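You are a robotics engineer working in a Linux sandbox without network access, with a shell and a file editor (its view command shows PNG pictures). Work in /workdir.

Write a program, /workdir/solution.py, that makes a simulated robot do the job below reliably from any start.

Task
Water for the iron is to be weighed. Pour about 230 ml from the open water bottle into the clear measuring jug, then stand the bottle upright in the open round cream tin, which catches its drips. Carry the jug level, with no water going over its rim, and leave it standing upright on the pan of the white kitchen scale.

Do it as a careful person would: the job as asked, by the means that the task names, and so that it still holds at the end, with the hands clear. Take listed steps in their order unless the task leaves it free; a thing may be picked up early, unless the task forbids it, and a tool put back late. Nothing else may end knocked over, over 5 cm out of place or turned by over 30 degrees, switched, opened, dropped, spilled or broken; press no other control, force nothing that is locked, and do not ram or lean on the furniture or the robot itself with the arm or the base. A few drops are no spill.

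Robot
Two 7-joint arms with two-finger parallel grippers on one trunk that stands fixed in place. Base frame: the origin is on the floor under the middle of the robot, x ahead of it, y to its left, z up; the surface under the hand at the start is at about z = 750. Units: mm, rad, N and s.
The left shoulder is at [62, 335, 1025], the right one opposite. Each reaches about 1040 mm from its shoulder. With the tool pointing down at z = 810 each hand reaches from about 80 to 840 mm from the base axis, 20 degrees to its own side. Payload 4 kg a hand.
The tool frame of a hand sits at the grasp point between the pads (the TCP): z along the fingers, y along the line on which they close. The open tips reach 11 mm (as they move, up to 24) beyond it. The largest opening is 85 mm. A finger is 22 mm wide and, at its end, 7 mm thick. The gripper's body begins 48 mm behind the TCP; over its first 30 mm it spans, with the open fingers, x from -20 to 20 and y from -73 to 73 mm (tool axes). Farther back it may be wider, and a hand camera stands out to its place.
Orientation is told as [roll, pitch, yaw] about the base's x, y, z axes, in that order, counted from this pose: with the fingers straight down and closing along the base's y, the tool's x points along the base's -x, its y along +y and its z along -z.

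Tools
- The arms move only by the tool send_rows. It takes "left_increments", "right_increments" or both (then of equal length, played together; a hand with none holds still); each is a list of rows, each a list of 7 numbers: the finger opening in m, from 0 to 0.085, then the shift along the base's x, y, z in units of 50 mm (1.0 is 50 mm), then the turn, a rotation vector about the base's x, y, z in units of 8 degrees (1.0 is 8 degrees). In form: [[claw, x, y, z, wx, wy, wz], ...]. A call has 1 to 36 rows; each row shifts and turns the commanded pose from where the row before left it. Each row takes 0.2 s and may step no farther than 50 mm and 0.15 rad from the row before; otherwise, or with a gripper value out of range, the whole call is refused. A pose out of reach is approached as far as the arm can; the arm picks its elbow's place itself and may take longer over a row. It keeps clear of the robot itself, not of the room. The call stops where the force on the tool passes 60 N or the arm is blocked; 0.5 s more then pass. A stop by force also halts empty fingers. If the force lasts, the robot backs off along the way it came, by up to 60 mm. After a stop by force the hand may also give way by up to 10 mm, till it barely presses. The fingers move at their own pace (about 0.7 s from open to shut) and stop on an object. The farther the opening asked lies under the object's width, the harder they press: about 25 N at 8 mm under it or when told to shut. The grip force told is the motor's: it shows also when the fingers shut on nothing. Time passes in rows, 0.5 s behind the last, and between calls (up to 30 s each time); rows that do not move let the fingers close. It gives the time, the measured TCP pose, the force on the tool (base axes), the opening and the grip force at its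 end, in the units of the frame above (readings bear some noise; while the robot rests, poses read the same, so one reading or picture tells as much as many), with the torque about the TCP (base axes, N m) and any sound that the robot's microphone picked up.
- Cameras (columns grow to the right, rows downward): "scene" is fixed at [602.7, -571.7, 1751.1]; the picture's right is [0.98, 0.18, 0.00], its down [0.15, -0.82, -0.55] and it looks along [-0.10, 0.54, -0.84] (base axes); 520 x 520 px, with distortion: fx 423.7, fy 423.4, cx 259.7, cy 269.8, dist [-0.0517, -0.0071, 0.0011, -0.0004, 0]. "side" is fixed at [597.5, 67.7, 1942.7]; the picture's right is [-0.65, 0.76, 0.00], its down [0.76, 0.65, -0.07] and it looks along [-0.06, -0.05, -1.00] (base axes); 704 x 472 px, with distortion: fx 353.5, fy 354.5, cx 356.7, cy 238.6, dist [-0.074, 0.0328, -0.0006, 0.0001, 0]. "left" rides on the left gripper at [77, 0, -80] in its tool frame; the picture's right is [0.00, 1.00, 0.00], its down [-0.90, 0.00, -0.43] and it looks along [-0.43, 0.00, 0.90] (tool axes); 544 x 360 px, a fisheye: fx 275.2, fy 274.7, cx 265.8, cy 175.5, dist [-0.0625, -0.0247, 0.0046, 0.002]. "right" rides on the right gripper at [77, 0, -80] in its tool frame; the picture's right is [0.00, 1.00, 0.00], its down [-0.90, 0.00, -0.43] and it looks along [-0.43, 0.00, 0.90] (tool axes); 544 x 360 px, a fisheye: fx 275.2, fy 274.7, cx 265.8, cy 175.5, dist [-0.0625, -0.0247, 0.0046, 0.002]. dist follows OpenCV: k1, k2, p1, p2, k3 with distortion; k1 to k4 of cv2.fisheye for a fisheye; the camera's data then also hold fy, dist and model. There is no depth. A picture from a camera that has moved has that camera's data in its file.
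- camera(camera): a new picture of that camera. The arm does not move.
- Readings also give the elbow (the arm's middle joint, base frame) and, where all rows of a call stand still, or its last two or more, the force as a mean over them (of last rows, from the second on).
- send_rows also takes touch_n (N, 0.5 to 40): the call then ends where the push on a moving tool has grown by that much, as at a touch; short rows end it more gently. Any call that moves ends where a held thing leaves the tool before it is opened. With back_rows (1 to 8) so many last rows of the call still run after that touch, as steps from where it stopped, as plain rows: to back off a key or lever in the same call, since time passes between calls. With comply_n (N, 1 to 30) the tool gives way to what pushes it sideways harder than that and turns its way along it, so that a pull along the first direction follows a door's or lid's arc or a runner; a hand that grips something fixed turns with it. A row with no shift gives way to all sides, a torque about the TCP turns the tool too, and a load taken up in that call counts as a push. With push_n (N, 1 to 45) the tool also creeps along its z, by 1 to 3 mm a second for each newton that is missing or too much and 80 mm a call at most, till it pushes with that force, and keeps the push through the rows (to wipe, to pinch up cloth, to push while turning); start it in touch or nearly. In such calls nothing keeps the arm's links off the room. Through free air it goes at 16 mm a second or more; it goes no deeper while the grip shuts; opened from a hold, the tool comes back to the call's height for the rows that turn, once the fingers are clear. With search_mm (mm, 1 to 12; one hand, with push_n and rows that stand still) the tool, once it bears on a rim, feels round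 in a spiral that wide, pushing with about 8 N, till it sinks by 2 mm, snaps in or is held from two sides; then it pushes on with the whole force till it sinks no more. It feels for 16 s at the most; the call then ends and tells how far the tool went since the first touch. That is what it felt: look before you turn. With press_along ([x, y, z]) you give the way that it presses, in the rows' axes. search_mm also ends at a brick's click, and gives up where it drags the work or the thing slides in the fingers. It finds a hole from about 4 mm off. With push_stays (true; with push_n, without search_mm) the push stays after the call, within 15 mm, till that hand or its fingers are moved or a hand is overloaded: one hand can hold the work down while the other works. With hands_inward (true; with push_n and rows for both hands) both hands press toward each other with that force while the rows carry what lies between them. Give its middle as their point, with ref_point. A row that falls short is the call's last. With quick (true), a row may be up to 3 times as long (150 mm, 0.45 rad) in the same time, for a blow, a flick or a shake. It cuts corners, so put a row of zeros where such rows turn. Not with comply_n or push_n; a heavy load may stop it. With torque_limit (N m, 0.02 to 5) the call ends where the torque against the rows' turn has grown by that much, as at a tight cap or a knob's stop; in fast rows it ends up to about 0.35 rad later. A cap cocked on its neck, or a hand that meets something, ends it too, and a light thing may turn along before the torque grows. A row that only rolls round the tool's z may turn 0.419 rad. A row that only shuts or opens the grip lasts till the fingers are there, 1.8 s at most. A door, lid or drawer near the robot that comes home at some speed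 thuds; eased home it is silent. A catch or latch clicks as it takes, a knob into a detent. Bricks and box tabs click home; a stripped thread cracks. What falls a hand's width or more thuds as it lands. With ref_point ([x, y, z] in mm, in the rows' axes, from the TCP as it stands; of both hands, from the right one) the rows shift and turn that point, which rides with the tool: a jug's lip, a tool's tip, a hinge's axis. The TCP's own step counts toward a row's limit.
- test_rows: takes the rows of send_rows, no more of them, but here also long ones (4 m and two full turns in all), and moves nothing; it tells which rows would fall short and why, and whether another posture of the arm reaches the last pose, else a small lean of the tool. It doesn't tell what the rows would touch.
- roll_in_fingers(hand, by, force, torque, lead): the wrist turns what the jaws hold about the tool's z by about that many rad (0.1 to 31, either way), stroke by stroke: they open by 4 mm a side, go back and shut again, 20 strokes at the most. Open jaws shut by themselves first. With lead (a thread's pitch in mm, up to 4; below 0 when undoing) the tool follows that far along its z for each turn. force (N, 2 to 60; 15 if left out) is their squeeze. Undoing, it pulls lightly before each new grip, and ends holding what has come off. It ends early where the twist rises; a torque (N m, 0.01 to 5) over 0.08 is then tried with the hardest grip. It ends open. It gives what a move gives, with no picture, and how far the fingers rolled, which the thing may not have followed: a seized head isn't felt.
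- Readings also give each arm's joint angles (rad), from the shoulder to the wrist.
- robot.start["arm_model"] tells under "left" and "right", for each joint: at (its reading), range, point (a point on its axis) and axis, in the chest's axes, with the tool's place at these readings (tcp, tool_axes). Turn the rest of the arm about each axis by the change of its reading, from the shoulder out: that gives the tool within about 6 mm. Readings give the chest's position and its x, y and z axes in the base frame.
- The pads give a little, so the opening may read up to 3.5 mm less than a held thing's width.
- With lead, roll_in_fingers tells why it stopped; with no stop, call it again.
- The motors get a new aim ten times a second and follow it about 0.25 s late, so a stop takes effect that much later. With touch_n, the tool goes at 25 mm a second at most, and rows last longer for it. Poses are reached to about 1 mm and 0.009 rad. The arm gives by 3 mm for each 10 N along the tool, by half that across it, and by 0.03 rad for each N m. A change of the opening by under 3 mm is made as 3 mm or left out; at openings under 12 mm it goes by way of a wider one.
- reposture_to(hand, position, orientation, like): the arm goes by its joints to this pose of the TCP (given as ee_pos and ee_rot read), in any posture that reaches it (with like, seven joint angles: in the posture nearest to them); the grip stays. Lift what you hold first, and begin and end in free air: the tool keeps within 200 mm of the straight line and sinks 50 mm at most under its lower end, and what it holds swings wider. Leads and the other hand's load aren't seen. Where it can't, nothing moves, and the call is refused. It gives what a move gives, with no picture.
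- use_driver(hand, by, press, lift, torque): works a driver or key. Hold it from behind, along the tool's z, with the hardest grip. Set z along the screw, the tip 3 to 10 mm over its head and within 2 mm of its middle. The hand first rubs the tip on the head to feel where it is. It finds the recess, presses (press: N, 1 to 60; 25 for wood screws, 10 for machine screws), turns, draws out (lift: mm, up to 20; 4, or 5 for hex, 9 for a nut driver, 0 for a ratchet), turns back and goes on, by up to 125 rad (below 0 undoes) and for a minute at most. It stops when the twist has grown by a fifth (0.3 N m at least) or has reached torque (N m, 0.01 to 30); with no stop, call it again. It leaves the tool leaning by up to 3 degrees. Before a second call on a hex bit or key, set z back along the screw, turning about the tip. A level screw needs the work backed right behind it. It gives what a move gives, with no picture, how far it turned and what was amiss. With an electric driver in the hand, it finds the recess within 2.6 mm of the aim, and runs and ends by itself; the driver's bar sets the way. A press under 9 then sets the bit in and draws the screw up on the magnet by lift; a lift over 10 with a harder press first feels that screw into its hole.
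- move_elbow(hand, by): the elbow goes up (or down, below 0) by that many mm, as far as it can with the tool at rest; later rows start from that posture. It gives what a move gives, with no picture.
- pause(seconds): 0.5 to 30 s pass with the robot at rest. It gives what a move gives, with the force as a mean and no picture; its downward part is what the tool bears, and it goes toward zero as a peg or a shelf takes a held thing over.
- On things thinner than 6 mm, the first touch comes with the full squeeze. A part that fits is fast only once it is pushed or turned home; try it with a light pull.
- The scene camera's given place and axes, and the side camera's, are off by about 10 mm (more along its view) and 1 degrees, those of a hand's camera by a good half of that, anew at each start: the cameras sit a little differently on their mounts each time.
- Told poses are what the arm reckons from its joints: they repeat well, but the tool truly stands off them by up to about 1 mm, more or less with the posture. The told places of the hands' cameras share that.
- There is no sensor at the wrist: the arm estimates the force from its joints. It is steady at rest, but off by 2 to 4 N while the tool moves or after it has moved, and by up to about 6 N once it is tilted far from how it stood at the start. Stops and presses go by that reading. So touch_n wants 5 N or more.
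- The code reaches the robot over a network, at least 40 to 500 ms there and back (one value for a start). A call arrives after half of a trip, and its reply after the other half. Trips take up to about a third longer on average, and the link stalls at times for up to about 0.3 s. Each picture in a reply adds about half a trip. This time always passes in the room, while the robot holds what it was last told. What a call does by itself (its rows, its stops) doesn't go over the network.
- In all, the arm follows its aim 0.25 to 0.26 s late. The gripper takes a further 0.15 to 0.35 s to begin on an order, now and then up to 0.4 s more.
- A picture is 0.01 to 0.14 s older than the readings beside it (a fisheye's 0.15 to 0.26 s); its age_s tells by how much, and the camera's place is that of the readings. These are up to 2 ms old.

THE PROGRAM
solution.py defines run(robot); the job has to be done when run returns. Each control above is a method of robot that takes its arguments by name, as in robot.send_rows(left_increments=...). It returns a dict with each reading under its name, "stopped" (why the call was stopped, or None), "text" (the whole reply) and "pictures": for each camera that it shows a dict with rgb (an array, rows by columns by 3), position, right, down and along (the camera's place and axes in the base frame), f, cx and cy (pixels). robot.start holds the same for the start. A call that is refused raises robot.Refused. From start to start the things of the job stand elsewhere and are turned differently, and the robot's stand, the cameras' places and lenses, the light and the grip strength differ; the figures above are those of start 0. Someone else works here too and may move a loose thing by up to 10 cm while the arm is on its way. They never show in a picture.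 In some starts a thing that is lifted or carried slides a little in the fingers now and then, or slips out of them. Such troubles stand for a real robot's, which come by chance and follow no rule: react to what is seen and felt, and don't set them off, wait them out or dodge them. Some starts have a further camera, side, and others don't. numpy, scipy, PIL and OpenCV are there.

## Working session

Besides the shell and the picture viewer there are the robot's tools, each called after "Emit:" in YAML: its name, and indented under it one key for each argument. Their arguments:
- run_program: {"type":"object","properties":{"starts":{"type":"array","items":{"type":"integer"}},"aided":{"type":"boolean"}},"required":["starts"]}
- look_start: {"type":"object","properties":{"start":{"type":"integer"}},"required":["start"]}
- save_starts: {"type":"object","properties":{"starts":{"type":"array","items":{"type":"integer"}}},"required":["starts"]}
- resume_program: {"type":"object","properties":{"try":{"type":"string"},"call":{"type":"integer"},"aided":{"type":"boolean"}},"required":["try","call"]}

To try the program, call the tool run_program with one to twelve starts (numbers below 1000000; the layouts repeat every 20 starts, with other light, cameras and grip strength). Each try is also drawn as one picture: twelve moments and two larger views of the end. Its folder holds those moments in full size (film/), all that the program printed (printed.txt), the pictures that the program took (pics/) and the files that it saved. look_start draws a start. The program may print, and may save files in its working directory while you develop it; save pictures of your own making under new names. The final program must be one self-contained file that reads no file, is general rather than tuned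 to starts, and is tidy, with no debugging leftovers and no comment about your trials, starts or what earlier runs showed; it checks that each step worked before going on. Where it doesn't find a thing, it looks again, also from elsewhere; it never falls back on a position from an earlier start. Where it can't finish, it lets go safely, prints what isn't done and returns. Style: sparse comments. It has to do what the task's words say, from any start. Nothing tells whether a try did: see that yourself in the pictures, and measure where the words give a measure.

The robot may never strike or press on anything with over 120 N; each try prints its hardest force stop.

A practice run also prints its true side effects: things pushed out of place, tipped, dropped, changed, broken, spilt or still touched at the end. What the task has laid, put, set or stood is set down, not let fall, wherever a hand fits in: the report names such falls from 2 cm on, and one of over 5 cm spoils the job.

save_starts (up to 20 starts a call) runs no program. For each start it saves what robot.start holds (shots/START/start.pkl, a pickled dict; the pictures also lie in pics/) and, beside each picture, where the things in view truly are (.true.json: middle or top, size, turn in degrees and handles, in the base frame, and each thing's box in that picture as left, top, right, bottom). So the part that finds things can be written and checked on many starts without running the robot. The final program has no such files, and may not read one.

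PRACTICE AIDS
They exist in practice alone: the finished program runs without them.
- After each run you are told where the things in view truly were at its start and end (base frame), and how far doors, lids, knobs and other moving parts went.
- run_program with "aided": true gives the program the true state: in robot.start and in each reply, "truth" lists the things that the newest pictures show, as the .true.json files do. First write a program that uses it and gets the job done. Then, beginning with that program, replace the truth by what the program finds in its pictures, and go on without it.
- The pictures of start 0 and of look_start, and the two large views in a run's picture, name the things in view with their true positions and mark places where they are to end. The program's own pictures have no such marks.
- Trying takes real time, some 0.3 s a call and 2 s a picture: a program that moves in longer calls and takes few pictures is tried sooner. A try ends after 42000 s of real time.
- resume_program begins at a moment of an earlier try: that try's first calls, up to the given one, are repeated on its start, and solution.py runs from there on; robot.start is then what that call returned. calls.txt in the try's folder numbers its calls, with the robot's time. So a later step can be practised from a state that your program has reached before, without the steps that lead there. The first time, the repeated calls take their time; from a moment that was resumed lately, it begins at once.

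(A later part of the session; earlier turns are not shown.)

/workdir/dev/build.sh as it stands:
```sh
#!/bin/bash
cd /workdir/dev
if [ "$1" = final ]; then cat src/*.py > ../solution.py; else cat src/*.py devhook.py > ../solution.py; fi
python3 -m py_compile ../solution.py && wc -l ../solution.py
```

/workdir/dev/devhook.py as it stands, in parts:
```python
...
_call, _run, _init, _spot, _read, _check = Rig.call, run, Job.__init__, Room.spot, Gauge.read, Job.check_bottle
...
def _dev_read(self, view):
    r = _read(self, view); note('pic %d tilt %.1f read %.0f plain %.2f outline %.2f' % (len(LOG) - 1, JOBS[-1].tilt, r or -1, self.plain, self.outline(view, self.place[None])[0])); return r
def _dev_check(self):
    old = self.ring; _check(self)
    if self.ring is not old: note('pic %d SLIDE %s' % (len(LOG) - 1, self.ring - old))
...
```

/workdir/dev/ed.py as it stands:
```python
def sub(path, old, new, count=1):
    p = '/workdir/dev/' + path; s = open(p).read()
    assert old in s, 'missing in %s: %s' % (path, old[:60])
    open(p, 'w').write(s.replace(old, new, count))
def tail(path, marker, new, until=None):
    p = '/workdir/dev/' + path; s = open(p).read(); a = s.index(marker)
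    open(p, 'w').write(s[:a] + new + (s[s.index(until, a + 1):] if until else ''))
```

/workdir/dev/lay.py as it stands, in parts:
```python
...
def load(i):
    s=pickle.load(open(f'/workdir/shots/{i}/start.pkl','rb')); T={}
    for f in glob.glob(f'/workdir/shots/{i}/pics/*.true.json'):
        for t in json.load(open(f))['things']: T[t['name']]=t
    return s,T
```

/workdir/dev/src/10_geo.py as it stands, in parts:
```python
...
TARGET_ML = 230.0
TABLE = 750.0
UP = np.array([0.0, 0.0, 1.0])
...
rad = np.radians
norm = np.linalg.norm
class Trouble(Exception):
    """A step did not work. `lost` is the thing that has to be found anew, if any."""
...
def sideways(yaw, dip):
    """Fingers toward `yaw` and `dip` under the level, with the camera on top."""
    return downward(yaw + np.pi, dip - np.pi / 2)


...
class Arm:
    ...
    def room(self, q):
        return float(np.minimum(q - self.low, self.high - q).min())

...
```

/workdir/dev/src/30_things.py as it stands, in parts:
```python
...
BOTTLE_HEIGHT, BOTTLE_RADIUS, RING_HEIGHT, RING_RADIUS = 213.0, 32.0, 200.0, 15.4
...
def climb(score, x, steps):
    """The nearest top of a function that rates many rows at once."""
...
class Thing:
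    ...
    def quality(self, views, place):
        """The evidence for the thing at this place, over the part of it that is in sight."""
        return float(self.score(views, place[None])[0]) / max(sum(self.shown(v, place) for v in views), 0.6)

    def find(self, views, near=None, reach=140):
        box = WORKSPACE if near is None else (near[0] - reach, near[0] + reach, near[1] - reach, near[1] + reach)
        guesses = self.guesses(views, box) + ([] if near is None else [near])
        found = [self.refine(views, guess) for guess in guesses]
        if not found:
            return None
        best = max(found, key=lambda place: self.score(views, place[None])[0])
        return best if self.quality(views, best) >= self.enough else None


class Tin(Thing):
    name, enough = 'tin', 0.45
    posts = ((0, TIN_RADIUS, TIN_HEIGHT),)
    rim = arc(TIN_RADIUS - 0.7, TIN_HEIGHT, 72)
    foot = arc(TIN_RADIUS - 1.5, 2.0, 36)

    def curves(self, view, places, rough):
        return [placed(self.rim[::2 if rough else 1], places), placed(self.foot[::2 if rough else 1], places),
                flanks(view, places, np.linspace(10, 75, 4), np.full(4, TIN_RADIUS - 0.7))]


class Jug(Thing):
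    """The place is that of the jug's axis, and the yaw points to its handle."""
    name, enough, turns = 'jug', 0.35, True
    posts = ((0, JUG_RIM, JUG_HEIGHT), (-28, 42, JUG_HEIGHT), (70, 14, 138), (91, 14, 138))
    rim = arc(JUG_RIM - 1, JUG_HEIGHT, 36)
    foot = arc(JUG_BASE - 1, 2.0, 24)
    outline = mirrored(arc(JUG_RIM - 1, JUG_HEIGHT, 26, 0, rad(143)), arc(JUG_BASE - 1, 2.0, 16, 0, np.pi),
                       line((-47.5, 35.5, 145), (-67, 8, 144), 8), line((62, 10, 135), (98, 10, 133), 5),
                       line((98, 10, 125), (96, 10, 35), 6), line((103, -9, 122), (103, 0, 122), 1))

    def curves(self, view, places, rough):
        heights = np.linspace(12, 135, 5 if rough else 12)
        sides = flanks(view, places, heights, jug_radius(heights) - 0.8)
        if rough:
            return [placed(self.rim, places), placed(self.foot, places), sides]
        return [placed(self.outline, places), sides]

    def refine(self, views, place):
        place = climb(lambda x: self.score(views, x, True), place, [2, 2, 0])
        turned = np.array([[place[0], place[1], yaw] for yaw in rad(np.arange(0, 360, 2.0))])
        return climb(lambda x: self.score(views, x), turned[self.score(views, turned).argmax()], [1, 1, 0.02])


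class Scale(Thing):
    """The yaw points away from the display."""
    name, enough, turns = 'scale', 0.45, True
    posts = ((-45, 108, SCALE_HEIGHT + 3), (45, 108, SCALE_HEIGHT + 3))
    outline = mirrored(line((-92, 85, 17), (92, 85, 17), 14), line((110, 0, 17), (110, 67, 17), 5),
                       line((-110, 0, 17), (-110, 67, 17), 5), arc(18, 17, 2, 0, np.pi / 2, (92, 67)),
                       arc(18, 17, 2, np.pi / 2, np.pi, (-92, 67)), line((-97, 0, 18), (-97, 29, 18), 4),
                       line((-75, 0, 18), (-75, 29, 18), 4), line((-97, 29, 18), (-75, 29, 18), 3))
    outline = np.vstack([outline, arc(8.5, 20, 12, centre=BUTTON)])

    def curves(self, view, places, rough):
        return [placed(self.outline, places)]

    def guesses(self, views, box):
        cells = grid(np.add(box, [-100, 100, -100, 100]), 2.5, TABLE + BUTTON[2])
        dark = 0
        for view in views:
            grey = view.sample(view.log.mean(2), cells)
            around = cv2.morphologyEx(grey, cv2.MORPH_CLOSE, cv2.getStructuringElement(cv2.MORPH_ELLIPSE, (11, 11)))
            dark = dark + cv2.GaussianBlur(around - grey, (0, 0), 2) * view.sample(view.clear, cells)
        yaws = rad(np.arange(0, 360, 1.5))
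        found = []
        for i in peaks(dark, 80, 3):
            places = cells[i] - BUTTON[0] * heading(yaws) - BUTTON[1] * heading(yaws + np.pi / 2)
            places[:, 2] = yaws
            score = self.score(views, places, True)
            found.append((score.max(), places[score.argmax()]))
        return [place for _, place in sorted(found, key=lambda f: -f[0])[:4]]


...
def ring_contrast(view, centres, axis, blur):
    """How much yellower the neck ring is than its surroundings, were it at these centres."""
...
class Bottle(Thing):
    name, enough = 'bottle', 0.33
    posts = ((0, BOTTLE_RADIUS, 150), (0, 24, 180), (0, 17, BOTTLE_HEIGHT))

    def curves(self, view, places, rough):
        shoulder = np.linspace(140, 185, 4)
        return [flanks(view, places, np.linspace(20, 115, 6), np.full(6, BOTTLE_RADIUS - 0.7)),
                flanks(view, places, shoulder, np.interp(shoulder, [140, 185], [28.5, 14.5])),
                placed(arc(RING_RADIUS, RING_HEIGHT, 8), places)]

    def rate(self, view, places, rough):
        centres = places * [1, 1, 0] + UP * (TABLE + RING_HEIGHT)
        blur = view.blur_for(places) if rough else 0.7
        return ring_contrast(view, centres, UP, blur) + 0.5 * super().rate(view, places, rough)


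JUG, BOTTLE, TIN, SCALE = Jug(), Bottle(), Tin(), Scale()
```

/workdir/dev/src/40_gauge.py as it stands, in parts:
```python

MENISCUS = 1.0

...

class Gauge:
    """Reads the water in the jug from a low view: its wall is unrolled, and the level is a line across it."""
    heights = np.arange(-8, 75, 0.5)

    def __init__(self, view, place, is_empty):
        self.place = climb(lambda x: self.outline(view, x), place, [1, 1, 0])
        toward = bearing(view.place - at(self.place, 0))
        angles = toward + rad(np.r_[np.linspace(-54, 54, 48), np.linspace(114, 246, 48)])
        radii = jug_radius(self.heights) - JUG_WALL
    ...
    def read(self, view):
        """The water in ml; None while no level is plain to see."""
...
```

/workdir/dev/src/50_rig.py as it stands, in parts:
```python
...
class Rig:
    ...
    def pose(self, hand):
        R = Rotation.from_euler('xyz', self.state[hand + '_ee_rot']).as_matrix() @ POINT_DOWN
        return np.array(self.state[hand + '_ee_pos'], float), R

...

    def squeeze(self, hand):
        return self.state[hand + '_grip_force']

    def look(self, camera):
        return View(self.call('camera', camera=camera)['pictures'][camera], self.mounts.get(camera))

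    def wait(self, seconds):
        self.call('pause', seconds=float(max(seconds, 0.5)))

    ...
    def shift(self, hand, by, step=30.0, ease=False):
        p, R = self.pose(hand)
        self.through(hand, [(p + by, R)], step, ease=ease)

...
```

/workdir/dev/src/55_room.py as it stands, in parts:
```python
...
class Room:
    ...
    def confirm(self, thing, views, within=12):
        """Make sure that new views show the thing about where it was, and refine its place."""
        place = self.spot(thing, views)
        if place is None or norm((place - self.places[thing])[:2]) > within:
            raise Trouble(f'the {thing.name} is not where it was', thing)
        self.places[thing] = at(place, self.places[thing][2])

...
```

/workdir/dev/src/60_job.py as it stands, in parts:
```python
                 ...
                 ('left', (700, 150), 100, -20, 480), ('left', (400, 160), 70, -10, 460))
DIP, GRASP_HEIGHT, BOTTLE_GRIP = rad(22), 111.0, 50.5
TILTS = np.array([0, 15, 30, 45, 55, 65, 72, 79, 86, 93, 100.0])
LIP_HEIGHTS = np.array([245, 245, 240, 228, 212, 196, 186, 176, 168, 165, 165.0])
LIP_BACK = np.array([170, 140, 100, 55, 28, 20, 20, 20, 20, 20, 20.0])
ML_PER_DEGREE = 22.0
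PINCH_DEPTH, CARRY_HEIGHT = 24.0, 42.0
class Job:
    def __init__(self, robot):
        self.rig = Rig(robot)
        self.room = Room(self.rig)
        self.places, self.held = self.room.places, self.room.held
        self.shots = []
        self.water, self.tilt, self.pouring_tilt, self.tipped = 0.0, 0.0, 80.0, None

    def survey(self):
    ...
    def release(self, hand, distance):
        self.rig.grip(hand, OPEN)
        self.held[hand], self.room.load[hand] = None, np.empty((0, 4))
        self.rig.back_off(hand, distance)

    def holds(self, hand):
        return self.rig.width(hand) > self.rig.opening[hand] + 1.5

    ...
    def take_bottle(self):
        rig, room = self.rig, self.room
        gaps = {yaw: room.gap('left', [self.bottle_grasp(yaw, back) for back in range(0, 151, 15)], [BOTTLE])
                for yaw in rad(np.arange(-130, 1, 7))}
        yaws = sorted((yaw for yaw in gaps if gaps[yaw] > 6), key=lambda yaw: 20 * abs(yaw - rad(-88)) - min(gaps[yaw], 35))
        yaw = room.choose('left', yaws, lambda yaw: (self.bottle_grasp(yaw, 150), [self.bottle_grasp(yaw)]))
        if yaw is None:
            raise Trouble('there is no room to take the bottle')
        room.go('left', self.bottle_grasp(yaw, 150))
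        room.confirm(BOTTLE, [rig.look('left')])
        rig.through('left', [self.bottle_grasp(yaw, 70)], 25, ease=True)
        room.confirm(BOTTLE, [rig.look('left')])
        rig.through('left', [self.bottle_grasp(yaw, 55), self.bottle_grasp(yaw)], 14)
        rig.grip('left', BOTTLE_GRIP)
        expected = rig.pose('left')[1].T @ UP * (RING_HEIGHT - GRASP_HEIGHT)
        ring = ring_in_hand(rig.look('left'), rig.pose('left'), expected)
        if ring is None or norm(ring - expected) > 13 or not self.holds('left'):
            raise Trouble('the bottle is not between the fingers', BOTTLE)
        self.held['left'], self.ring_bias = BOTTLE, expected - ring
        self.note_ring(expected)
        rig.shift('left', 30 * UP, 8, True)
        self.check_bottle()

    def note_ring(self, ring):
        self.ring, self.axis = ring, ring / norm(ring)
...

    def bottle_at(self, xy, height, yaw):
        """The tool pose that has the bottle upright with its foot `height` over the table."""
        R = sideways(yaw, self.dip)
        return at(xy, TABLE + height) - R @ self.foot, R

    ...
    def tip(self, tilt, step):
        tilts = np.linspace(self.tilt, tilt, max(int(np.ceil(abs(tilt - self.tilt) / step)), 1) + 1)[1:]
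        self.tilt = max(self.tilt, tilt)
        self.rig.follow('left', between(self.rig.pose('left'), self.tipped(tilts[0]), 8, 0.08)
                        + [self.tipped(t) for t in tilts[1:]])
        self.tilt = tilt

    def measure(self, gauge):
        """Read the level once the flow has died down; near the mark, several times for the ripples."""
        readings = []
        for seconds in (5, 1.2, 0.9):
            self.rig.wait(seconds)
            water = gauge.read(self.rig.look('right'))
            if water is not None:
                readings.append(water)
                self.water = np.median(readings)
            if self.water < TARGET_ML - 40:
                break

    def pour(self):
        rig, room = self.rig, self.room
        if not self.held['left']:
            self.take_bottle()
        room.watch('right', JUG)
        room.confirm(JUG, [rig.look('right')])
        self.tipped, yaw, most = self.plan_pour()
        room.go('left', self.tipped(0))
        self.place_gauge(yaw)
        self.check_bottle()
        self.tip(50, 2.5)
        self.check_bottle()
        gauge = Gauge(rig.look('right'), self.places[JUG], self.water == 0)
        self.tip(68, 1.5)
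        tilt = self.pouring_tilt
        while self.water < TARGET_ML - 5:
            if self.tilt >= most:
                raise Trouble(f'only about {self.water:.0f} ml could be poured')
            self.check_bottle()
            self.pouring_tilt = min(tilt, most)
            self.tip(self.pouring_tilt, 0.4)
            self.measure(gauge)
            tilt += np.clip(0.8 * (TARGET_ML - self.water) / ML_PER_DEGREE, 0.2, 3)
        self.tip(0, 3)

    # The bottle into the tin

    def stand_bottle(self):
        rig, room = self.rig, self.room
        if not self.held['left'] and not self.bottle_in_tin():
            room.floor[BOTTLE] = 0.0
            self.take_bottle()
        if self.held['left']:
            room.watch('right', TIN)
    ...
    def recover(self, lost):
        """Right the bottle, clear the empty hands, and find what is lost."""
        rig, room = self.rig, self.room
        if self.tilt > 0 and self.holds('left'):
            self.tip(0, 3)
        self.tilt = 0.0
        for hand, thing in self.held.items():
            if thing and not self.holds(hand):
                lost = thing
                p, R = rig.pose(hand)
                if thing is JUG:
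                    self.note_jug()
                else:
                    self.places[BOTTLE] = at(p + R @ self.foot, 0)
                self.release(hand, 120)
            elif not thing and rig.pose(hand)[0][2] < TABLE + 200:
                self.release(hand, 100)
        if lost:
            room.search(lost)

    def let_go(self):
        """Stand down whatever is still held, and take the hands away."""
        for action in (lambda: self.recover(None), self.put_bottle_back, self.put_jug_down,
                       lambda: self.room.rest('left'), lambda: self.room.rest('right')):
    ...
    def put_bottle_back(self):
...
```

```bash
cd /workdir/dev; python3 - <<'EOF'
from ed import *
sub('src/30_things.py',"'tin', 0.45","'tin', 0.6")
sub('src/30_things.py',"'jug', 0.35, True","'jug', 0.45, True")
sub('src/30_things.py',"'scale', 0.45, True","'scale', 0.7, True")
sub('src/30_things.py',"'bottle', 0.33","'bottle', 0.36")
sub('src/30_things.py',"""        return best if self.quality(views, best) >= self.enough else None
""","""        likely = len(views) > 2 or near is not None and norm((best - near)[:2]) < 9
        return best if self.quality(views, best) >= self.enough * (0.7 if likely else 1) else None
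""")
tail('src/40_gauge.py','MENISCUS = 1.0','''# The bottle in the hand, and the water in the jug

DIP, GRASP_HEIGHT, BOTTLE_GRIP = rad(22), 111.0, 50.5
HELD_AXIS = sideways(0, DIP).T @ UP
HELD_RING = (RING_HEIGHT - GRASP_HEIGHT) * HELD_AXIS
MENISCUS = 1.0


def ring_in_hand(view, pose):
    """The held bottle's neck ring in tool axes; None if it isn't seen."""
    p, R = pose
    frame = np.array([HELD_AXIS, [0, 1, 0], np.cross(HELD_AXIS, [0, 1, 0])])
    offsets = np.stack(np.meshgrid(np.arange(-36, 10, 2), np.arange(-10, 11, 2), np.arange(-20, 25, 2)), -1)

    def contrast(rings, blur):
        return ring_contrast(view, p + rings @ R.T, R @ HELD_AXIS, blur)

    rings = HELD_RING + offsets.reshape(-1, 3) @ frame
    ring = climb(lambda x: contrast(x, 4.5), rings[contrast(rings, 4.5).argmax()], [1, 1, 1])
    ring = climb(lambda x: contrast(x, 1.8), ring, [0.5, 0.5, 0.5])
    return ring if contrast(ring[None], 1.8)[0] > 0.3 else None


''','class Gauge:')
s=open('src/40_gauge.py').read().lstrip('\n'); open('src/40_gauge.py','w').write('\n\n'+s)
sub('src/60_job.py',"DIP, GRASP_HEIGHT, BOTTLE_GRIP = rad(22), 111.0, 50.5\n","")
tail('src/60_job.py',"        expected = rig.pose('left')[1].T @ UP",'''        ring = ring_in_hand(rig.look('left'), rig.pose('left'))
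        if ring is None or norm(ring - HELD_RING - [0, 0, 8]) > 15 or not self.holds('left'):
            raise Trouble('the bottle is not between the fingers', BOTTLE)
        self.held['left'], self.ring_bias = BOTTLE, HELD_RING - ring
        self.note_ring(HELD_RING)
        rig.shift('left', 30 * UP, 8, True)
        self.check_bottle()

    def note_ring(self, ring):
        self.ring = ring
        self.dip = np.clip(np.arctan2(-ring[2], ring[0]), DIP - rad(2), DIP + rad(12))
        self.axis = sideways(0, self.dip).T @ UP
        self.foot = (ring @ self.axis - RING_HEIGHT) * self.axis
        self.room.load['left'] = np.array([[*(self.foot + h * self.axis), r] for h, r in
                                           ((20, 32), (55, 32), (90, 32), (125, 32), (155, 26), (180, 18), (200, 16))])

    def check_bottle(self, most=18.0):
        """Follow the bottle if it slides in the fingers, by `most` at the most."""
        ring = ring_in_hand(self.rig.look('left'), self.rig.pose('left'))
        if not self.holds('left'):
            raise Trouble('the bottle has slipped out of the hand')
        if ring is not None and norm(ring + self.ring_bias - self.ring) > 3.5:
            self.note_ring(ring + self.ring_bias)
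        if norm(self.foot) > GRASP_HEIGHT + most:
            raise Trouble('the bottle is sliding out of the hand', BOTTLE)

''','    def bottle_at(')
sub('src/60_job.py',"""yaw))
            self.check_bottle()
            room.confirm(TIN""","""yaw))
            self.check_bottle(np.inf)
            room.confirm(TIN""")
tail('src/60_job.py',"    def measure(self, gauge):",'''    def measure(self, gauge):
        """Read the level once the flow has died down; near the mark, several times for the ripples."""
        for seconds in (5, 4, 1.2, 0.9):
            self.rig.wait(seconds)
            water = gauge.read(self.rig.look('right'))
            if water is not None:
                self.readings.append(water - ML_PER_DEGREE * self.tilt)
            if self.water < TARGET_ML - 40:
                break

    @property
    def water(self):
        """The water in the jug: the latest readings, each carried on to the greatest tilt so far."""
        return np.median(self.readings[-3:]) + ML_PER_DEGREE * self.poured_tilt if self.readings else 0.0

''','    def pour(self):')
tail('src/60_job.py',"        gauge = Gauge(rig.look('right')",'''        gauge = Gauge(rig.look('right'), self.places[JUG], self.poured_tilt == 0)
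        self.tip(68, 1.5)
        while self.water < TARGET_ML - 10:
            step = np.clip(0.85 * (TARGET_ML - 4 - self.water) / ML_PER_DEGREE, 0.2, 3)
            if self.poured_tilt >= (most if self.readings else 89):
                raise Trouble(f'only about {self.water:.0f} ml are seen in the jug')
            self.check_bottle()
            tilt = np.clip(self.poured_tilt + step, 80, most)
            self.tip(tilt, 0.4)
            self.poured_tilt = tilt
            self.measure(gauge)
        self.tip(0, 3)

''','    # The bottle into the tin')
sub('src/60_job.py',"        self.water, self.tilt, self.pouring_tilt, self.tipped = 0.0, 0.0, 80.0, None\n","        self.readings, self.tilt, self.poured_tilt, self.tipped = [], 0.0, 0.0, None\n")
sub('src/60_job.py',"ML_PER_DEGREE = 22.0","ML_PER_DEGREE = 21.0")
sub('src/60_job.py',"""                self.release(hand, 100)
        if lost:
""","""                self.release(hand, 100)
            if not self.held[hand] and rig.pose(hand)[0][2] < TABLE + 200:
                rig.shift(hand, (TABLE + 210 - rig.pose(hand)[0][2]) * UP)
        if lost is BOTTLE:
            self.put_bottle_back()
        if lost:
""")
sub('src/50_rig.py',"""    def squeeze(self, hand):
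        return self.state[hand + '_grip_force']

""","")
sub('devhook.py',"def _dev_check(self):\n    old = self.ring; _check(self)","def _dev_check(self, *a):\n    old = self.ring; _check(self, *a)")
EOF
sed -n '/    def pour(self)/,/# The bottle into/p' src/60_job.py
```

```text
    def pour(self):
        rig, room = self.rig, self.room
        if not self.held['left']:
            self.take_bottle()
        room.watch('right', JUG)
        room.confirm(JUG, [rig.look('right')])
        self.tipped, yaw, most = self.plan_pour()
        room.go('left', self.tipped(0))
        self.place_gauge(yaw)
        self.check_bottle()
        self.tip(50, 2.5)
        self.check_bottle()
        gauge = Gauge(rig.look('right'), self.places[JUG], self.poured_tilt == 0)
        self.tip(68, 1.5)
        while self.water < TARGET_ML - 10:
            step = np.clip(0.85 * (TARGET_ML - 4 - self.water) / ML_PER_DEGREE, 0.2, 3)
            if self.poured_tilt >= (most if self.readings else 89):
                raise Trouble(f'only about {self.water:.0f} ml are seen in the jug')
            self.check_bottle()
            tilt = np.clip(self.poured_tilt + step, 80, most)
            self.tip(tilt, 0.4)
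            self.poured_tilt = tilt
            self.measure(gauge)
        self.tip(0, 3)

    # The bottle into the tin
```

```bash
cd /workdir/dev; python3 - <<'EOF'
from ed import *
sub('src/60_job.py',"self.readings.append(water - ML_PER_DEGREE * self.tilt)","self.readings.append(water - ML_PER_DEGREE * self.poured_tilt)")
sub('src/60_job.py',"""        self.tip(68, 1.5)
        while""","""        self.tip(68, 1.5)
        if self.poured_tilt > 0:
            self.measure(gauge)
        while""")
sub('devhook.py',"JOBS[-1].tilt, r or -1","JOBS[-1].poured_tilt, r or -1")
EOF
./build.sh
```

```text
1327 ../solution.py
```

Emit:
run_program:
  starts: [6,8,9,10,11,12]
  aided: true

```text
start 6: the program ran to its end; ended at 98 s after 60 calls; force stops 0; side effects: none; picture: runs/013_start6/film.png
truly, at the start (base frame, mm): water bottle middle [597.0, 62.0, 856.0], turned -8.0 degrees; measuring jug middle [339.0, 167.0, 822.0], turned 19.0 degrees; button tin top [969.0, 133.0, 754.0], turned -52.0 degrees; kitchen scale pan top [378.0, -170.0, 768.0], turned -90.0 degrees; kitchen scale middle [360.0, -170.0, 759.0], turned -90.0 degrees; kitchen scale tare button middle [274.0, -225.0, 769.0], slid to -0.0 (shut 0.0, open 2.0)
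truly, at the end (base frame, mm): water bottle middle [597.0, 63.0, 856.0], turned 23.0 degrees; measuring jug middle [339.0, 167.0, 822.0], turned 19.0 degrees; button tin top [969.0, 133.0, 754.0], turned -52.0 degrees; kitchen scale pan top [378.0, -170.0, 768.0], turned -90.0 degrees; kitchen scale middle [360.0, -170.0, 759.0], turned -90.0 degrees; kitchen scale tare button middle [274.0, -225.0, 769.0], slid to -0.0 (shut 0.0, open 2.0); top dotted square middle [616.0, -143.0, 755.0], its own corners [[478.0, -56.0, 754.0], [510.0, -257.0, 755.0], [750.0, -232.0, 755.0], [729.0, -25.0, 753.0]], 100% lying open; dotted square middle [617.0, -145.0, 754.0], its own corners [[480.0, -57.0, 753.0], [510.0, -261.0, 754.0], [751.0, -237.0, 754.0], [728.0, -26.0, 752.0]], 100% lying open; dotted square middle [615.0, -137.0, 753.0], its own corners [[494.0, -35.0, 752.0], [513.0, -263.0, 754.0], [750.0, -238.0, 753.0], [703.0, -14.0, 752.0]], 100% lying open; dotted square middle [616.0, -148.0, 752.0], its own corners [[479.0, -57.0, 751.0], [508.0, -271.0, 752.0], [748.0, -240.0, 751.0], [727.0, -26.0, 751.0]], 100% lying open; dotted square middle [617.0, -147.0, 753.0], its own corners [[479.0, -55.0, 751.0], [510.0, -267.0, 753.0], [752.0, -241.0, 753.0], [728.0, -25.0, 751.0]], 100% lying open; dotted square middle [615.0, -138.0, 752.0], its own corners [[494.0, -34.0, 751.0], [517.0, -269.0, 752.0], [753.0, -238.0, 752.0], [698.0, -11.0, 751.0]], 100% lying open; dotted square middle [616.0, -147.0, 750.0], its own corners [[481.0, -54.0, 750.0], [506.0, -269.0, 750.0], [751.0, -242.0, 750.0], [726.0, -24.0, 750.0]], 100% lying open; dotted square middle [615.0, -134.0, 751.0], its own corners [[493.0, -30.0, 750.0], [516.0, -265.0, 751.0], [752.0, -233.0, 751.0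], [701.0, -8.0, 750.0]], 100% lying open
truly, parts that move: kitchen scale tare button slides from 0 (shut) to 2 (open) mm: -0 at the start, -0 to -0 on the way, -0 at the end
trouble: the left hand stopped short (out of reach)
trouble: the left hand stopped short (out of reach)
trouble: the left hand stopped short (out of reach)
trouble: the left hand stopped short (out of reach)
trouble: the left hand stopped short (out of reach)
trouble: the left hand stopped short (out of reach)
trouble: the left hand stopped short (out of reach)
trouble: the left hand stopped short (out of reach)
While letting go: the left hand stopped short (out of reach).
Stopped: the left hand stopped short (out of reach). Not done: pouring the water; standing the bottle in the tin; putting the jug on the scale.

start 8: the program ran to its end; ended at 222 s after 115 calls; force stops 0; side effects: none; picture: runs/013_start8/film.png
truly, at the start (base frame, mm): water bottle middle [644.0, 55.0, 856.0], turned 30.0 degrees; measuring jug middle [374.0, 54.0, 822.0], turned -168.0 degrees; button tin top [878.0, 134.0, 754.0], turned 122.0 degrees; kitchen scale pan top [378.0, -170.0, 768.0], turned -90.0 degrees; kitchen scale middle [360.0, -170.0, 759.0], turned -90.0 degrees; kitchen scale tare button middle [274.0, -225.0, 769.0], slid to -0.0 (shut 0.0, open 2.0)
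truly, at the end (base frame, mm): water bottle middle [865.0, 138.0, 860.0], turned 102.0 degrees; measuring jug middle [362.0, -175.0, 840.0], turned -165.0 degrees; button tin top [878.0, 134.0, 754.0], turned 122.0 degrees; kitchen scale pan top [378.0, -170.0, 768.0], turned -90.0 degrees; kitchen scale tare button middle [274.0, -225.0, 769.0], slid to -0.0 (shut 0.0, open 2.0); kitchen scale middle [360.0, -170.0, 759.0], turned -90.0 degrees
truly, parts that move: kitchen scale tare button slides from 0 (shut) to 2 (open) mm: -0 at the start, -0 to -0 on the way, -0 at the end; iron filler flap turns from 0 (shut) to 100 (open) degrees: -0 at the start, -0 to -0 on the way, -0 at the end; iron steam knob turns from 0 (shut) to 90 (open) degrees: 0 at the start, 0 to 0 on the way, 0 at the end; iron spray button slides from 0 (shut) to 5 (open) mm: -0 at the start, -0 to -0 on the way, -0 at the end
Done, with about 233 ml in the jug.

start 9: the program ran to its end; ended at 213 s after 127 calls; force stops 0; side effects: none; picture: runs/013_start9/film.png
truly, at the start (base frame, mm): water bottle middle [516.0, 217.0, 856.0], turned -24.0 degrees; measuring jug middle [283.0, 102.0, 822.0], turned 21.0 degrees; button tin top [971.0, 132.0, 754.0], turned 151.0 degrees; kitchen scale pan top [328.0, -170.0, 768.0], turned -90.0 degrees; top dotted square middle [566.0, -143.0, 755.0], its own corners [[428.0, -56.0, 754.0], [460.0, -257.0, 755.0], [700.0, -232.0, 755.0], [679.0, -25.0, 753.0]], 100% lying open; dotted square middle [565.0, -137.0, 753.0], its own corners [[444.0, -35.0, 752.0], [463.0, -263.0, 754.0], [700.0, -238.0, 753.0], [653.0, -14.0, 752.0]], 100% lying open; dotted square middle [567.0, -145.0, 754.0], its own corners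 [[430.0, -57.0, 753.0], [460.0, -261.0, 754.0], [701.0, -237.0, 754.0], [678.0, -26.0, 752.0]], 100% lying open; dotted square middle [565.0, -138.0, 752.0], its own corners [[444.0, -34.0, 751.0], [467.0, -269.0, 752.0], [703.0, -238.0, 752.0], [648.0, -11.0, 751.0]], 100% lying open; dotted square middle [567.0, -147.0, 753.0], its own corners [[429.0, -55.0, 751.0], [460.0, -267.0, 753.0], [702.0, -241.0, 753.0], [678.0, -25.0, 751.0]], 100% lying open; dotted square middle [565.0, -134.0, 751.0], its own corners [[443.0, -30.0, 750.0], [466.0, -265.0, 751.0], [702.0, -233.0, 751.0], [651.0, -8.0, 750.0]], 100% lying open; dotted square middle [566.0, -148.0, 752.0], its own corners [[429.0, -57.0, 751.0], [458.0, -271.0, 752.0], [698.0, -240.0, 751.0], [677.0, -26.0, 751.0]], 100% lying open; kitchen scale middle [310.0, -170.0, 759.0], turned -90.0 degrees; dotted square middle [566.0, -147.0, 750.0], its own corners [[431.0, -54.0, 750.0], [456.0, -269.0, 750.0], [701.0, -242.0, 750.0], [676.0, -24.0, 750.0]], 100% lying open; kitchen scale tare button middle [224.0, -225.0, 769.0], slid to -0.0 (shut 0.0, open 2.0)
truly, at the end (base frame, mm): water bottle middle [966.0, 138.0, 860.0], turned 55.0 degrees; measuring jug middle [343.0, -167.0, 840.0], turned 18.0 degrees; button tin top [971.0, 132.0, 754.0], turned 151.0 degrees; kitchen scale pan top [328.0, -170.0, 768.0], turned -90.0 degrees; kitchen scale tare button middle [224.0, -225.0, 769.0], slid to -0.0 (shut 0.0, open 2.0); kitchen scale middle [310.0, -170.0, 759.0], turned -90.0 degrees; lid middle [620.0, 200.0, 756.0], turned -90.0 degrees
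truly, parts that move: kitchen scale tare button slides from 0 (shut) to 2 (open) mm: -0 at the start, -0 to -0 on the way, -0 at the end; iron filler flap turns from 0 (shut) to 100 (open) degrees: -0 at the start, -0 to -0 on the way, -0 at the end; iron steam knob turns from 0 (shut) to 90 (open) degrees: 0 at the start, 0 to 0 on the way, 0 at the end
trouble: the jug is not under the bottle
Done, with about 223 ml in the jug.

start 10: the program ran to its end; ended at 215 s after 116 calls; force stops 0; side effects: none; picture: runs/013_start10/film.png
truly, at the start (base frame, mm): water bottle middle [551.0, 196.0, 856.0], turned 9.0 degrees; measuring jug middle [340.0, 255.0, 822.0], turned 65.0 degrees; button tin top [1013.0, 297.0, 754.0], turned -131.0 degrees; kitchen scale pan top [328.0, -20.0, 768.0], turned -90.0 degrees; top dotted square middle [566.0, 7.0, 755.0], its own corners [[428.0, 94.0, 754.0], [460.0, -107.0, 755.0], [700.0, -82.0, 755.0], [679.0, 125.0, 753.0]], 100% lying open; dotted square middle [567.0, 5.0, 754.0], its own corners [[430.0, 93.0, 753.0], [460.0, -111.0, 754.0], [701.0, -87.0, 754.0], [678.0, 124.0, 752.0]], 100% lying open; dotted square middle [565.0, 13.0, 753.0], its own corners [[444.0, 115.0, 752.0], [463.0, -113.0, 754.0], [700.0, -88.0, 753.0], [653.0, 136.0, 752.0]], 100% lying open; dotted square middle [567.0, 3.0, 753.0], its own corners [[429.0, 95.0, 751.0], [460.0, -117.0, 753.0], [702.0, -91.0, 753.0], [678.0, 125.0, 751.0]], 100% lying open; dotted square middle [565.0, 12.0, 752.0], its own corners [[444.0, 116.0, 751.0], [467.0, -119.0, 752.0], [703.0, -88.0, 752.0], [648.0, 139.0, 751.0]], 100% lying open; dotted square middle [566.0, 2.0, 752.0], its own corners [[429.0, 93.0, 751.0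], [458.0, -121.0, 752.0], [698.0, -90.0, 751.0], [677.0, 124.0, 751.0]], 100% lying open; dotted square middle [565.0, 16.0, 751.0], its own corners [[443.0, 120.0, 750.0], [466.0, -115.0, 751.0], [702.0, -83.0, 751.0], [651.0, 142.0, 750.0]], 100% lying open; dotted square middle [566.0, 3.0, 750.0], its own corners [[431.0, 96.0, 750.0], [457.0, -119.0, 750.0], [701.0, -92.0, 750.0], [676.0, 126.0, 750.0]], 100% lying open; kitchen scale middle [310.0, -20.0, 759.0], turned -90.0 degrees; kitchen scale tare button middle [224.0, -75.0, 769.0], slid to -0.0 (shut 0.0, open 2.0)
truly, at the end (base frame, mm): water bottle middle [974.0, 300.0, 860.0], turned 96.0 degrees; measuring jug middle [333.0, -7.0, 840.0], turned 64.0 degrees; button tin top [1013.0, 297.0, 754.0], turned -131.0 degrees; kitchen scale pan top [328.0, -20.0, 768.0], turned -90.0 degrees; kitchen scale tare button middle [224.0, -75.0, 769.0], slid to -0.0 (shut 0.0, open 2.0); kitchen scale middle [310.0, -20.0, 759.0], turned -90.0 degrees; lid middle [620.0, 350.0, 756.0], turned -90.0 degrees; pale napkin middle [380.0, -414.0, 754.0], its own corners [[262.0, -314.0, 754.0], [268.0, -524.0, 755.0], [499.0, -513.0, 755.0], [492.0, -303.0, 754.0]], 100% lying open; dotted square middle [566.0, 2.0, 752.0], its own corners [[429.0, 93.0, 751.0], [458.0, -121.0, 752.0], [698.0, -90.0, 751.0], [677.0, 124.0, 751.0]], 100% lying open; top dotted square middle [566.0, 7.0, 755.0], its own corners [[428.0, 94.0, 754.0], [460.0, -107.0, 755.0], [700.0, -82.0, 755.0], [679.0, 125.0, 753.0]], 100% lying open; dotted square middle [565.0, 13.0, 753.0], its own corners [[444.0, 115.0, 752.0], [463.0, -113.0, 754.0], [700.0, -88.0, 753.0], [653.0, 136.0, 752.0]], 100% lying open; dotted square middle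 [565.0, 12.0, 752.0], its own corners [[444.0, 116.0, 751.0], [467.0, -119.0, 752.0], [703.0, -88.0, 752.0], [648.0, 139.0, 751.0]], 100% lying open; dotted square middle [567.0, 5.0, 754.0], its own corners [[430.0, 93.0, 753.0], [460.0, -111.0, 754.0], [701.0, -87.0, 754.0], [678.0, 124.0, 752.0]], 100% lying open; dotted square middle [567.0, 3.0, 753.0], its own corners [[429.0, 95.0, 751.0], [460.0, -117.0, 753.0], [702.0, -91.0, 753.0], [678.0, 125.0, 751.0]], 100% lying open; dotted square middle [566.0, 3.0, 750.0], its own corners [[431.0, 96.0, 750.0], [457.0, -119.0, 750.0], [701.0, -92.0, 750.0], [676.0, 126.0, 750.0]], 100% lying open; dotted square middle [565.0, 16.0, 751.0], its own corners [[443.0, 120.0, 750.0], [466.0, -115.0, 751.0], [702.0, -83.0, 751.0], [651.0, 142.0, 750.0]], 100% lying open
truly, parts that move: kitchen scale tare button slides from 0 (shut) to 2 (open) mm: -0 at the start, -0 to -0 on the way, -0 at the end; iron filler flap turns from 0 (shut) to 100 (open) degrees: -0 at the start, -0 to -0 on the way, -0 at the end; iron steam knob turns from 0 (shut) to 90 (open) degrees: 0 at the start, 0 to 0 on the way, 0 at the end; iron spray button slides from 0 (shut) to 5 (open) mm: -0 at the start, -0 to -0 on the way, -0 at the end; iron steam button slides from 0 (shut) to 5 (open) mm: -0 at the start, -0 to -0 on the way, -0 at the end
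Done, with about 241 ml in the jug.

start 11: the program ran to its end; ended at 225 s after 116 calls; force stops 0; side effects: none; picture: runs/013_start11/film.png
truly, at the start (base frame, mm): water bottle middle [547.0, 38.0, 856.0], turned 66.0 degrees; measuring jug middle [384.0, 135.0, 822.0], turned -127.0 degrees; button tin top [974.0, 132.0, 754.0], turned 111.0 degrees; kitchen scale pan top [378.0, -170.0, 768.0], turned -90.0 degrees; kitchen scale middle [360.0, -170.0, 759.0], turned -90.0 degrees; kitchen scale tare button middle [274.0, -225.0, 769.0], slid to -0.0 (shut 0.0, open 2.0); top dotted square middle [616.0, -143.0, 755.0], its own corners [[478.0, -56.0, 754.0], [510.0, -257.0, 755.0], [750.0, -232.0, 755.0], [729.0, -25.0, 753.0]], 100% lying open; dotted square middle [615.0, -137.0, 753.0], its own corners [[494.0, -35.0, 752.0], [513.0, -263.0, 754.0], [750.0, -238.0, 753.0], [703.0, -14.0, 752.0]], 100% lying open; dotted square middle [617.0, -145.0, 754.0], its own corners [[480.0, -57.0, 753.0], [510.0, -261.0, 754.0], [751.0, -237.0, 754.0], [728.0, -26.0, 752.0]], 100% lying open; dotted square middle [615.0, -138.0, 752.0], its own corners [[494.0, -34.0, 751.0], [517.0, -269.0, 752.0], [753.0, -238.0, 752.0], [698.0, -11.0, 751.0]], 100% lying open; dotted square middle [617.0, -147.0, 753.0], its own corners [[479.0, -55.0, 751.0], [510.0, -267.0, 753.0], [752.0, -241.0, 753.0], [728.0, -25.0, 751.0]], 100% lying open; dotted square middle [616.0, -148.0, 752.0], its own corners [[479.0, -57.0, 751.0], [508.0, -271.0, 752.0], [748.0, -240.0, 751.0], [727.0, -26.0, 751.0]], 100% lying open; dotted square middle [615.0, -134.0, 751.0], its own corners [[493.0, -30.0, 750.0], [516.0, -265.0, 751.0], [752.0, -233.0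, 751.0], [701.0, -8.0, 750.0]], 100% lying open; dotted square middle [616.0, -147.0, 750.0], its own corners [[481.0, -54.0, 750.0], [506.0, -269.0, 750.0], [751.0, -242.0, 750.0], [726.0, -24.0, 750.0]], 100% lying open
truly, at the end (base frame, mm): water bottle middle [957.0, 138.0, 860.0], turned 153.0 degrees; measuring jug middle [369.0, -182.0, 840.0], turned -128.0 degrees; button tin top [974.0, 132.0, 754.0], turned 111.0 degrees; kitchen scale pan top [378.0, -170.0, 768.0], turned -90.0 degrees; kitchen scale tare button middle [274.0, -225.0, 769.0], slid to -0.0 (shut 0.0, open 2.0); kitchen scale middle [360.0, -170.0, 759.0], turned -90.0 degrees
truly, parts that move: kitchen scale tare button slides from 0 (shut) to 2 (open) mm: -0 at the start, -0 to -0 on the way, -0 at the end
Done, with about 240 ml in the jug.

start 12: the program ran to its end; ended at 193 s after 105 calls; force stops 0; side effects: none; picture: runs/013_start12/film.png
truly, at the start (base frame, mm): water bottle middle [627.0, 125.0, 856.0], turned -60.0 degrees; measuring jug middle [399.0, 171.0, 822.0], turned -28.0 degrees; button tin top [838.0, 169.0, 754.0], turned -76.0 degrees; kitchen scale pan top [328.0, -120.0, 768.0], turned -90.0 degrees; top dotted square middle [566.0, -93.0, 755.0], its own corners [[428.0, -6.0, 754.0], [460.0, -207.0, 755.0], [700.0, -182.0, 755.0], [679.0, 25.0, 753.0]], 100% lying open; dotted square middle [565.0, -87.0, 753.0], its own corners [[444.0, 15.0, 752.0], [463.0, -213.0, 754.0], [700.0, -188.0, 753.0], [653.0, 36.0, 752.0]], 100% lying open; dotted square middle [567.0, -95.0, 754.0], its own corners [[430.0, -7.0, 753.0], [460.0, -211.0, 754.0], [701.0, -187.0, 754.0], [678.0, 24.0, 752.0]], 100% lying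 open; dotted square middle [565.0, -88.0, 752.0], its own corners [[444.0, 16.0, 751.0], [467.0, -219.0, 752.0], [703.0, -188.0, 752.0], [648.0, 39.0, 751.0]], 100% lying open; dotted square middle [567.0, -97.0, 753.0], its own corners [[429.0, -5.0, 751.0], [460.0, -217.0, 753.0], [702.0, -191.0, 753.0], [678.0, 25.0, 751.0]], 100% lying open; dotted square middle [565.0, -84.0, 751.0], its own corners [[443.0, 20.0, 750.0], [466.0, -215.0, 751.0], [702.0, -183.0, 751.0], [651.0, 42.0, 750.0]], 100% lying open; dotted square middle [566.0, -98.0, 752.0], its own corners [[429.0, -7.0, 751.0], [458.0, -221.0, 752.0], [698.0, -190.0, 751.0], [677.0, 24.0, 751.0]], 100% lying open; dotted square middle [566.0, -97.0, 750.0], its own corners [[431.0, -4.0, 750.0], [456.0, -219.0, 750.0], [701.0, -192.0, 750.0], [676.0, 26.0, 750.0]], 100% lying open; kitchen scale middle [310.0, -120.0, 759.0], turned -90.0 degrees; kitchen scale tare button middle [224.0, -175.0, 769.0], slid to -0.0 (shut 0.0, open 2.0)
truly, at the end (base frame, mm): water bottle middle [831.0, 172.0, 860.0], turned 16.0 degrees; measuring jug middle [337.0, -128.0, 840.0], turned -25.0 degrees; button tin top [838.0, 169.0, 754.0], turned -76.0 degrees; kitchen scale pan top [328.0, -120.0, 768.0], turned -90.0 degrees; kitchen scale tare button middle [224.0, -175.0, 769.0], slid to -0.0 (shut 0.0, open 2.0); kitchen scale middle [310.0, -120.0, 759.0], turned -90.0 degrees; lid middle [620.0, 250.0, 756.0], turned -90.0 degrees
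truly, parts that move: kitchen scale tare button slides from 0 (shut) to 2 (open) mm: -0 at the start, -0 to -0 on the way, -0 at the end; iron filler flap turns from 0 (shut) to 100 (open) degrees: -0 at the start, -0 to -0 on the way, -0 at the end; iron steam knob turns from 0 (shut) to 90 (open) degrees: 0 at the start, 0 to 0 on the way, 0 at the end
Done, with about 224 ml in the jug.
```

```bash
cd /workdir/dev; python3 rep.py 013 | cut -c1-900; grep -v '#' ../runs/013_start6/moves.txt | sed -n '14,34p' | cut -c1-330
```

```text
013_start6 7b:1/.79 8b:3/.91 11j:1/.89 12 SLIDE [-8.2 0.4 -8.2] 14 TROUBLE the left hand stopped short (out of reach) 14 TROUBLE the left hand stopped short (out of reach) 14 TROUBLE the left hand stopped short (out of reach) 14 TROUBLE the left hand stopped short (out of reach) 14 TROUBLE the left hand stopped short (out of reach) 14 TROUBLE the left hand stopped short (out of reach) 14 TROUBLE the left hand stopped short (out of reach) 14 TROUBLE the left hand stopped short (out of reach) | grip 14-16 elbow 1097
013_start8 7b:2/.71 8b:2/.81 11j:1/.73 80.0°-1(.40,.87) 83.0°85(.89,.87) 86.0°163(1.19,.87) 88.9°196(1.11,.87) 88.9°210(1.09,.85) 88.9°215(1.16,.84) 88.9°220(1.15,.81) 89.3°229(.95,.95) 89.3°233(.96,.93) 89.3°233(.93,.93) 89.3°236(1.16,.80) 31t:1/1.22 34t:1/1.17 36t2:3/1.16 36b2:4/.66 37s:1/1.51 38j:2/.84 39j:1/.74 40s:1/1.36 41j:3/.69 41s:0/1.48 | grip 16-18 elbow 903
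013_start9 7b:8/.79 8b:0/.95 11j:6/.70 14 TROUBLE the jug is not under the bottle 16j2:72/.54 17j:3/.76 80.0°-1(.57,.56) 83.0°93(.71,.57) 86.0°149(.89,.52) 89.0°215(.85,.54) 89.0°223(.78,.53) 89.0°224(.91,.51) 89.0°197(.62,.66) 32t:5/1.16 34 SLIDE [-2.4 -1.6 -4.2] 35t:6/1.11 37t2:0/.76 37b2:6/.54 38s:1/1.48 39j:7/.58 40j:5/.52 41s:1/1.21 42j:2/.52 42s:0/1.42 | grip 15-19 elbow 892
013_start10 7b:1/.80 8b:1/1.02 11j:5/.70 80.0°40(.66,1.23) 83.0°99(1.01,1.26) 86.0°153(.97,1.25) 88.6°200(1.08,1.26) 88.6°210(1.21,1.26) 88.6°209(1.15,1.21) 88.6°215(1.12,1.26) 89.2°233(.82,1.24) 89.2°238(.85,1.25) 89.2°241(.85,1.22) 89.2°243(.87,1.22) 31t:2/1.24 34t:1/.97 36t2:4/1.11 36b2:2/.53 37s:2/1.60 38j:3/.86 39j:0/.84 40s:1/1.27 41j:3/.72 41s:1/1.48 | grip 18-19 elbow 888
013_start11 7b:4/.76 8b:1/.79 11j:3/.72 12 SLIDE [-8.4 0.4 -4. ] 80.0°-1(.48,1.32) 83.0°82(1.26,1.33) 86.0°135(1.36,1.39) 89.0°198(1.34,1.29) 89.0°204(1.31,1.31) 89.0°208(1.37,1.32) 89.0°208(1.41,1.29) 89.7°234(1.02,1.25) 89.7°237(.96,1.24) 89.7°240(1.05,1.24) 89.7°241(.97,1.23) 31t:4/1.24 33 SLIDE [-8.9 -0.8 -4.3] 34t:3/1.15 36t2:2/.94 36b2:11/.51 37s:3/1.35 38j:2/.88 39j:1/.57 40s:2/1.19 41j:2/.74 41s:2/1.13 | grip 12-13 elbow 890
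013_start12 7b:1/.79 8b:0/1.09 11j:1/.83 80.0°-1(.54,1.15) 83.0°88(1.11,1.19) 86.0°158(1.20,1.18) 88.9°217(.88,1.19) 88.9°222(1.19,1.18) 88.9°224(1.26,1.19) 88.9°224(1.23,1.18) 26t:1/1.26 29t:2/1.21 31t2:2/1.23 31b2:3/.77 32s:0/1.61 33j:4/.77 34j:3/.60 35s:2/.99 36j:3/.77 36s:1/1.41 | grip 17-19 elbow 896
 54.0 go<watch right p[398, 83, 1117] q[0.8, 0.5, 0.2, 0.9, -0.3, 1.7, -1.5] el[210, -171, 1384] F[0.3, -0.3, -1.0] w85.3/0.0  
 57.6 go<pour left  p[498, 210, 896] q[-1.0, 1.1, -1.0, 2.0, -0.6, 0.6, 2.3] el[249, 657, 1210] F[-0.5, -1.9, -3.5] w53.3/14.4  
 59.5 go<place_gauge right p[402, 48, 880] q[0.5, 0.7, 0.1, 1.6, -0.7, 1.1, -1.0] el[290, -196, 1351] F[1.3, 0.3, 0.0] w85.3/0.1  
 64.6 tip<pour left  p[448, 196, 936] q[-1.2, 1.4, -1.4, 2.5, -0.1, -0.3, 2.5] el[185, 720, 1120] F[-0.4, -1.6, -3.1] w53.6/15.8  left hand out of reach, approached as far as the arm can: row 21 (row 21: joint 4 at its end (1 is at the shoulder); short by 7.0 mm and 0.052 rad)
 65.8 tip<pour left  p[448, 196, 936] q[-1.2, 1.3, -1.4, 2.5, -0.1, -0.3, 2.5] el[185, 719, 1124] F[-0.2, -1.2, -2.7] w53.6/15.7  left hand out of reach, approached as far as the arm can: row 1 (row 1: joint 4 at its end (1 is at the shoulder); short by 4.0 mm and 0.035 rad)
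 66.5 tip<recover left  p[449, 197, 937] q[-1.2, 1.3, -1.3, 2.5, -0.0, -0.3, 2.5] el[184, 720, 1126] F[-0.5, -2.0, -2.7] w53.6/15.5  left hand out of reach, approached as far as the arm can: row 1 (row 1: joint 4 at its end (1 is at the shoulder); short by 5.0 mm and 0.052 rad)
 67.5 tip<recover left  p[449, 197, 937] q[-1.2, 1.4, -1.3, 2.5, -0.0, -0.3, 2.5] el[184, 720, 1123] F[-0.7, -1.7, -2.7] w53.6/15.4  left hand out of reach, approached as far as the arm can: row 1 (row 1: joint 4 at its end (1 is at the shoulder); short by 5.0 mm and 0.052 rad)
 68.2 tip<recover left  p[449, 198, 937] q[-1.2, 1.4, -1.3, 2.5, -0.0, -0.3, 2.5] el[182, 721, 1122] F[-1.7, -1.5, -2.7] w53.6/15.4  left hand out of reach, approached as far as the arm can: row 1 (row 1: joint 4 at its end (1 is at the shoulder); short by 5.0 mm and 0.052 rad)
 69.1 tip<recover left  p[449, 198, 937] q[-1.2, 1.4, -1.3, 2.5, -0.0, -0.3, 2.5] el[183, 721, 1122] F[-1.7, -1.5, -2.6] w53.6/15.2  left hand out of reach, approached as far as the arm can: row 1 (row 1: joint 4 at its end (1 is at the shoulder); short by 5.0 mm and 0.052 rad)
 69.9 tip<recover left  p[449, 198, 937] q[-1.2, 1.4, -1.3, 2.5, -0.0, -0.3, 2.5] el[183, 722, 1117] F[-1.1, -1.2, -2.9] w53.6/15.7  left hand out of reach, approached as far as the arm can: row 1 (row 1: joint 4 at its end (1 is at the shoulder); short by 5.0 mm and 0.052 rad)
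 70.7 tip<recover left  p[450, 199, 938] q[-1.2, 1.4, -1.3, 2.5, 0.0, -0.3, 2.5] el[180, 724, 1113] F[-1.5, -1.6, -3.2] w53.6/15.1  left hand out of reach, approached as far as the arm can: row 1 (row 1: joint 4 at its end (1 is at the shoulder); short by 5.0 mm and 0.052 rad)
 71.5 tip<recover left  p[450, 198, 938] q[-1.2, 1.4, -1.3, 2.5, 0.0, -0.3, 2.5] el[181, 723, 1114] F[-1.9, -1.7, -3.0] w53.6/15.3  left hand out of reach, approached as far as the arm can: row 1 (row 1: joint 4 at its end (1 is at the shoulder); short by 7.0 mm and 0.07 rad)
 76.7 go<put_bottle_back left  p[595, 65, 905] q[-0.6, 1.3, -1.4, 2.1, -0.7, -0.5, 1.9] el[379, 577, 1144] F[1.9, -0.3, -2.8] w53.3/15.3  
 80.2 lower<put_bottle_back left  p[595, 65, 866] q[-0.6, 1.4, -1.3, 2.1, -0.6, -0.5, 1.9] el[390, 580, 1099] F[-0.6, -1.4, -2.7] w53.3/15.0 stopped in row 15 (left hand): the force on the tool changed by as much as was asked; the commanded pose now lies on the row's line, as far along as the tool got stopped in row 15 (left han
 81.4 lower<put_bottle_back left  p[596, 65, 865] q[-0.6, 1.4, -1.3, 2.1, -0.5, -0.5, 1.9] el[390, 580, 1097] F[-1.0, -1.1, 1.8] w53.3/15.1  
 84.3 grip<release left  p[596, 65, 865] q[-0.6, 1.4, -1.3, 2.1, -0.6, -0.5, 1.9] el[390, 580, 1099] F[-0.1, -1.7, 0.4] w85.3/0.1  
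 86.7 shift<back_off left  p[527, 155, 927] q[-1.0, 1.2, -1.4, 2.3, -0.7, -0.4, 1.9] el[277, 653, 1185] F[0.1, -1.1, 0.1] w85.3/0.0  
 88.5 rest<let_go left  p[526, 155, 1150] q[-1.3, 0.3, -1.4, 2.0, -0.9, 0.6, 1.5] el[87, 458, 1425] F[-0.1, -1.6, 0.2] w85.3/0.0  
 92.7 reposture<rest left  p[520, 380, 1150] q[-0.8, 0.6, -0.8, 1.0, -0.1, 1.7, 1.6] el[210, 498, 1381] F[0.5, -0.9, -0.4] w85.3/0.1  
 94.7 rest<let_go right p[402, 47, 1131] q[0.6, 0.5, 0.1, 1.2, -0.6, 1.6, -1.4] el[219, -235, 1403] F[1.7, 0.5, -1.7] w85.3/0.1  
 97.7 reposture<rest right p[430, -229, 1131] q[0.2, 0.2, 0.1, 1.4, -0.1, 1.6, -1.0] el[147, -315, 1436] F[1.3, -1.1, -0.2] w85.3/0.1  
```

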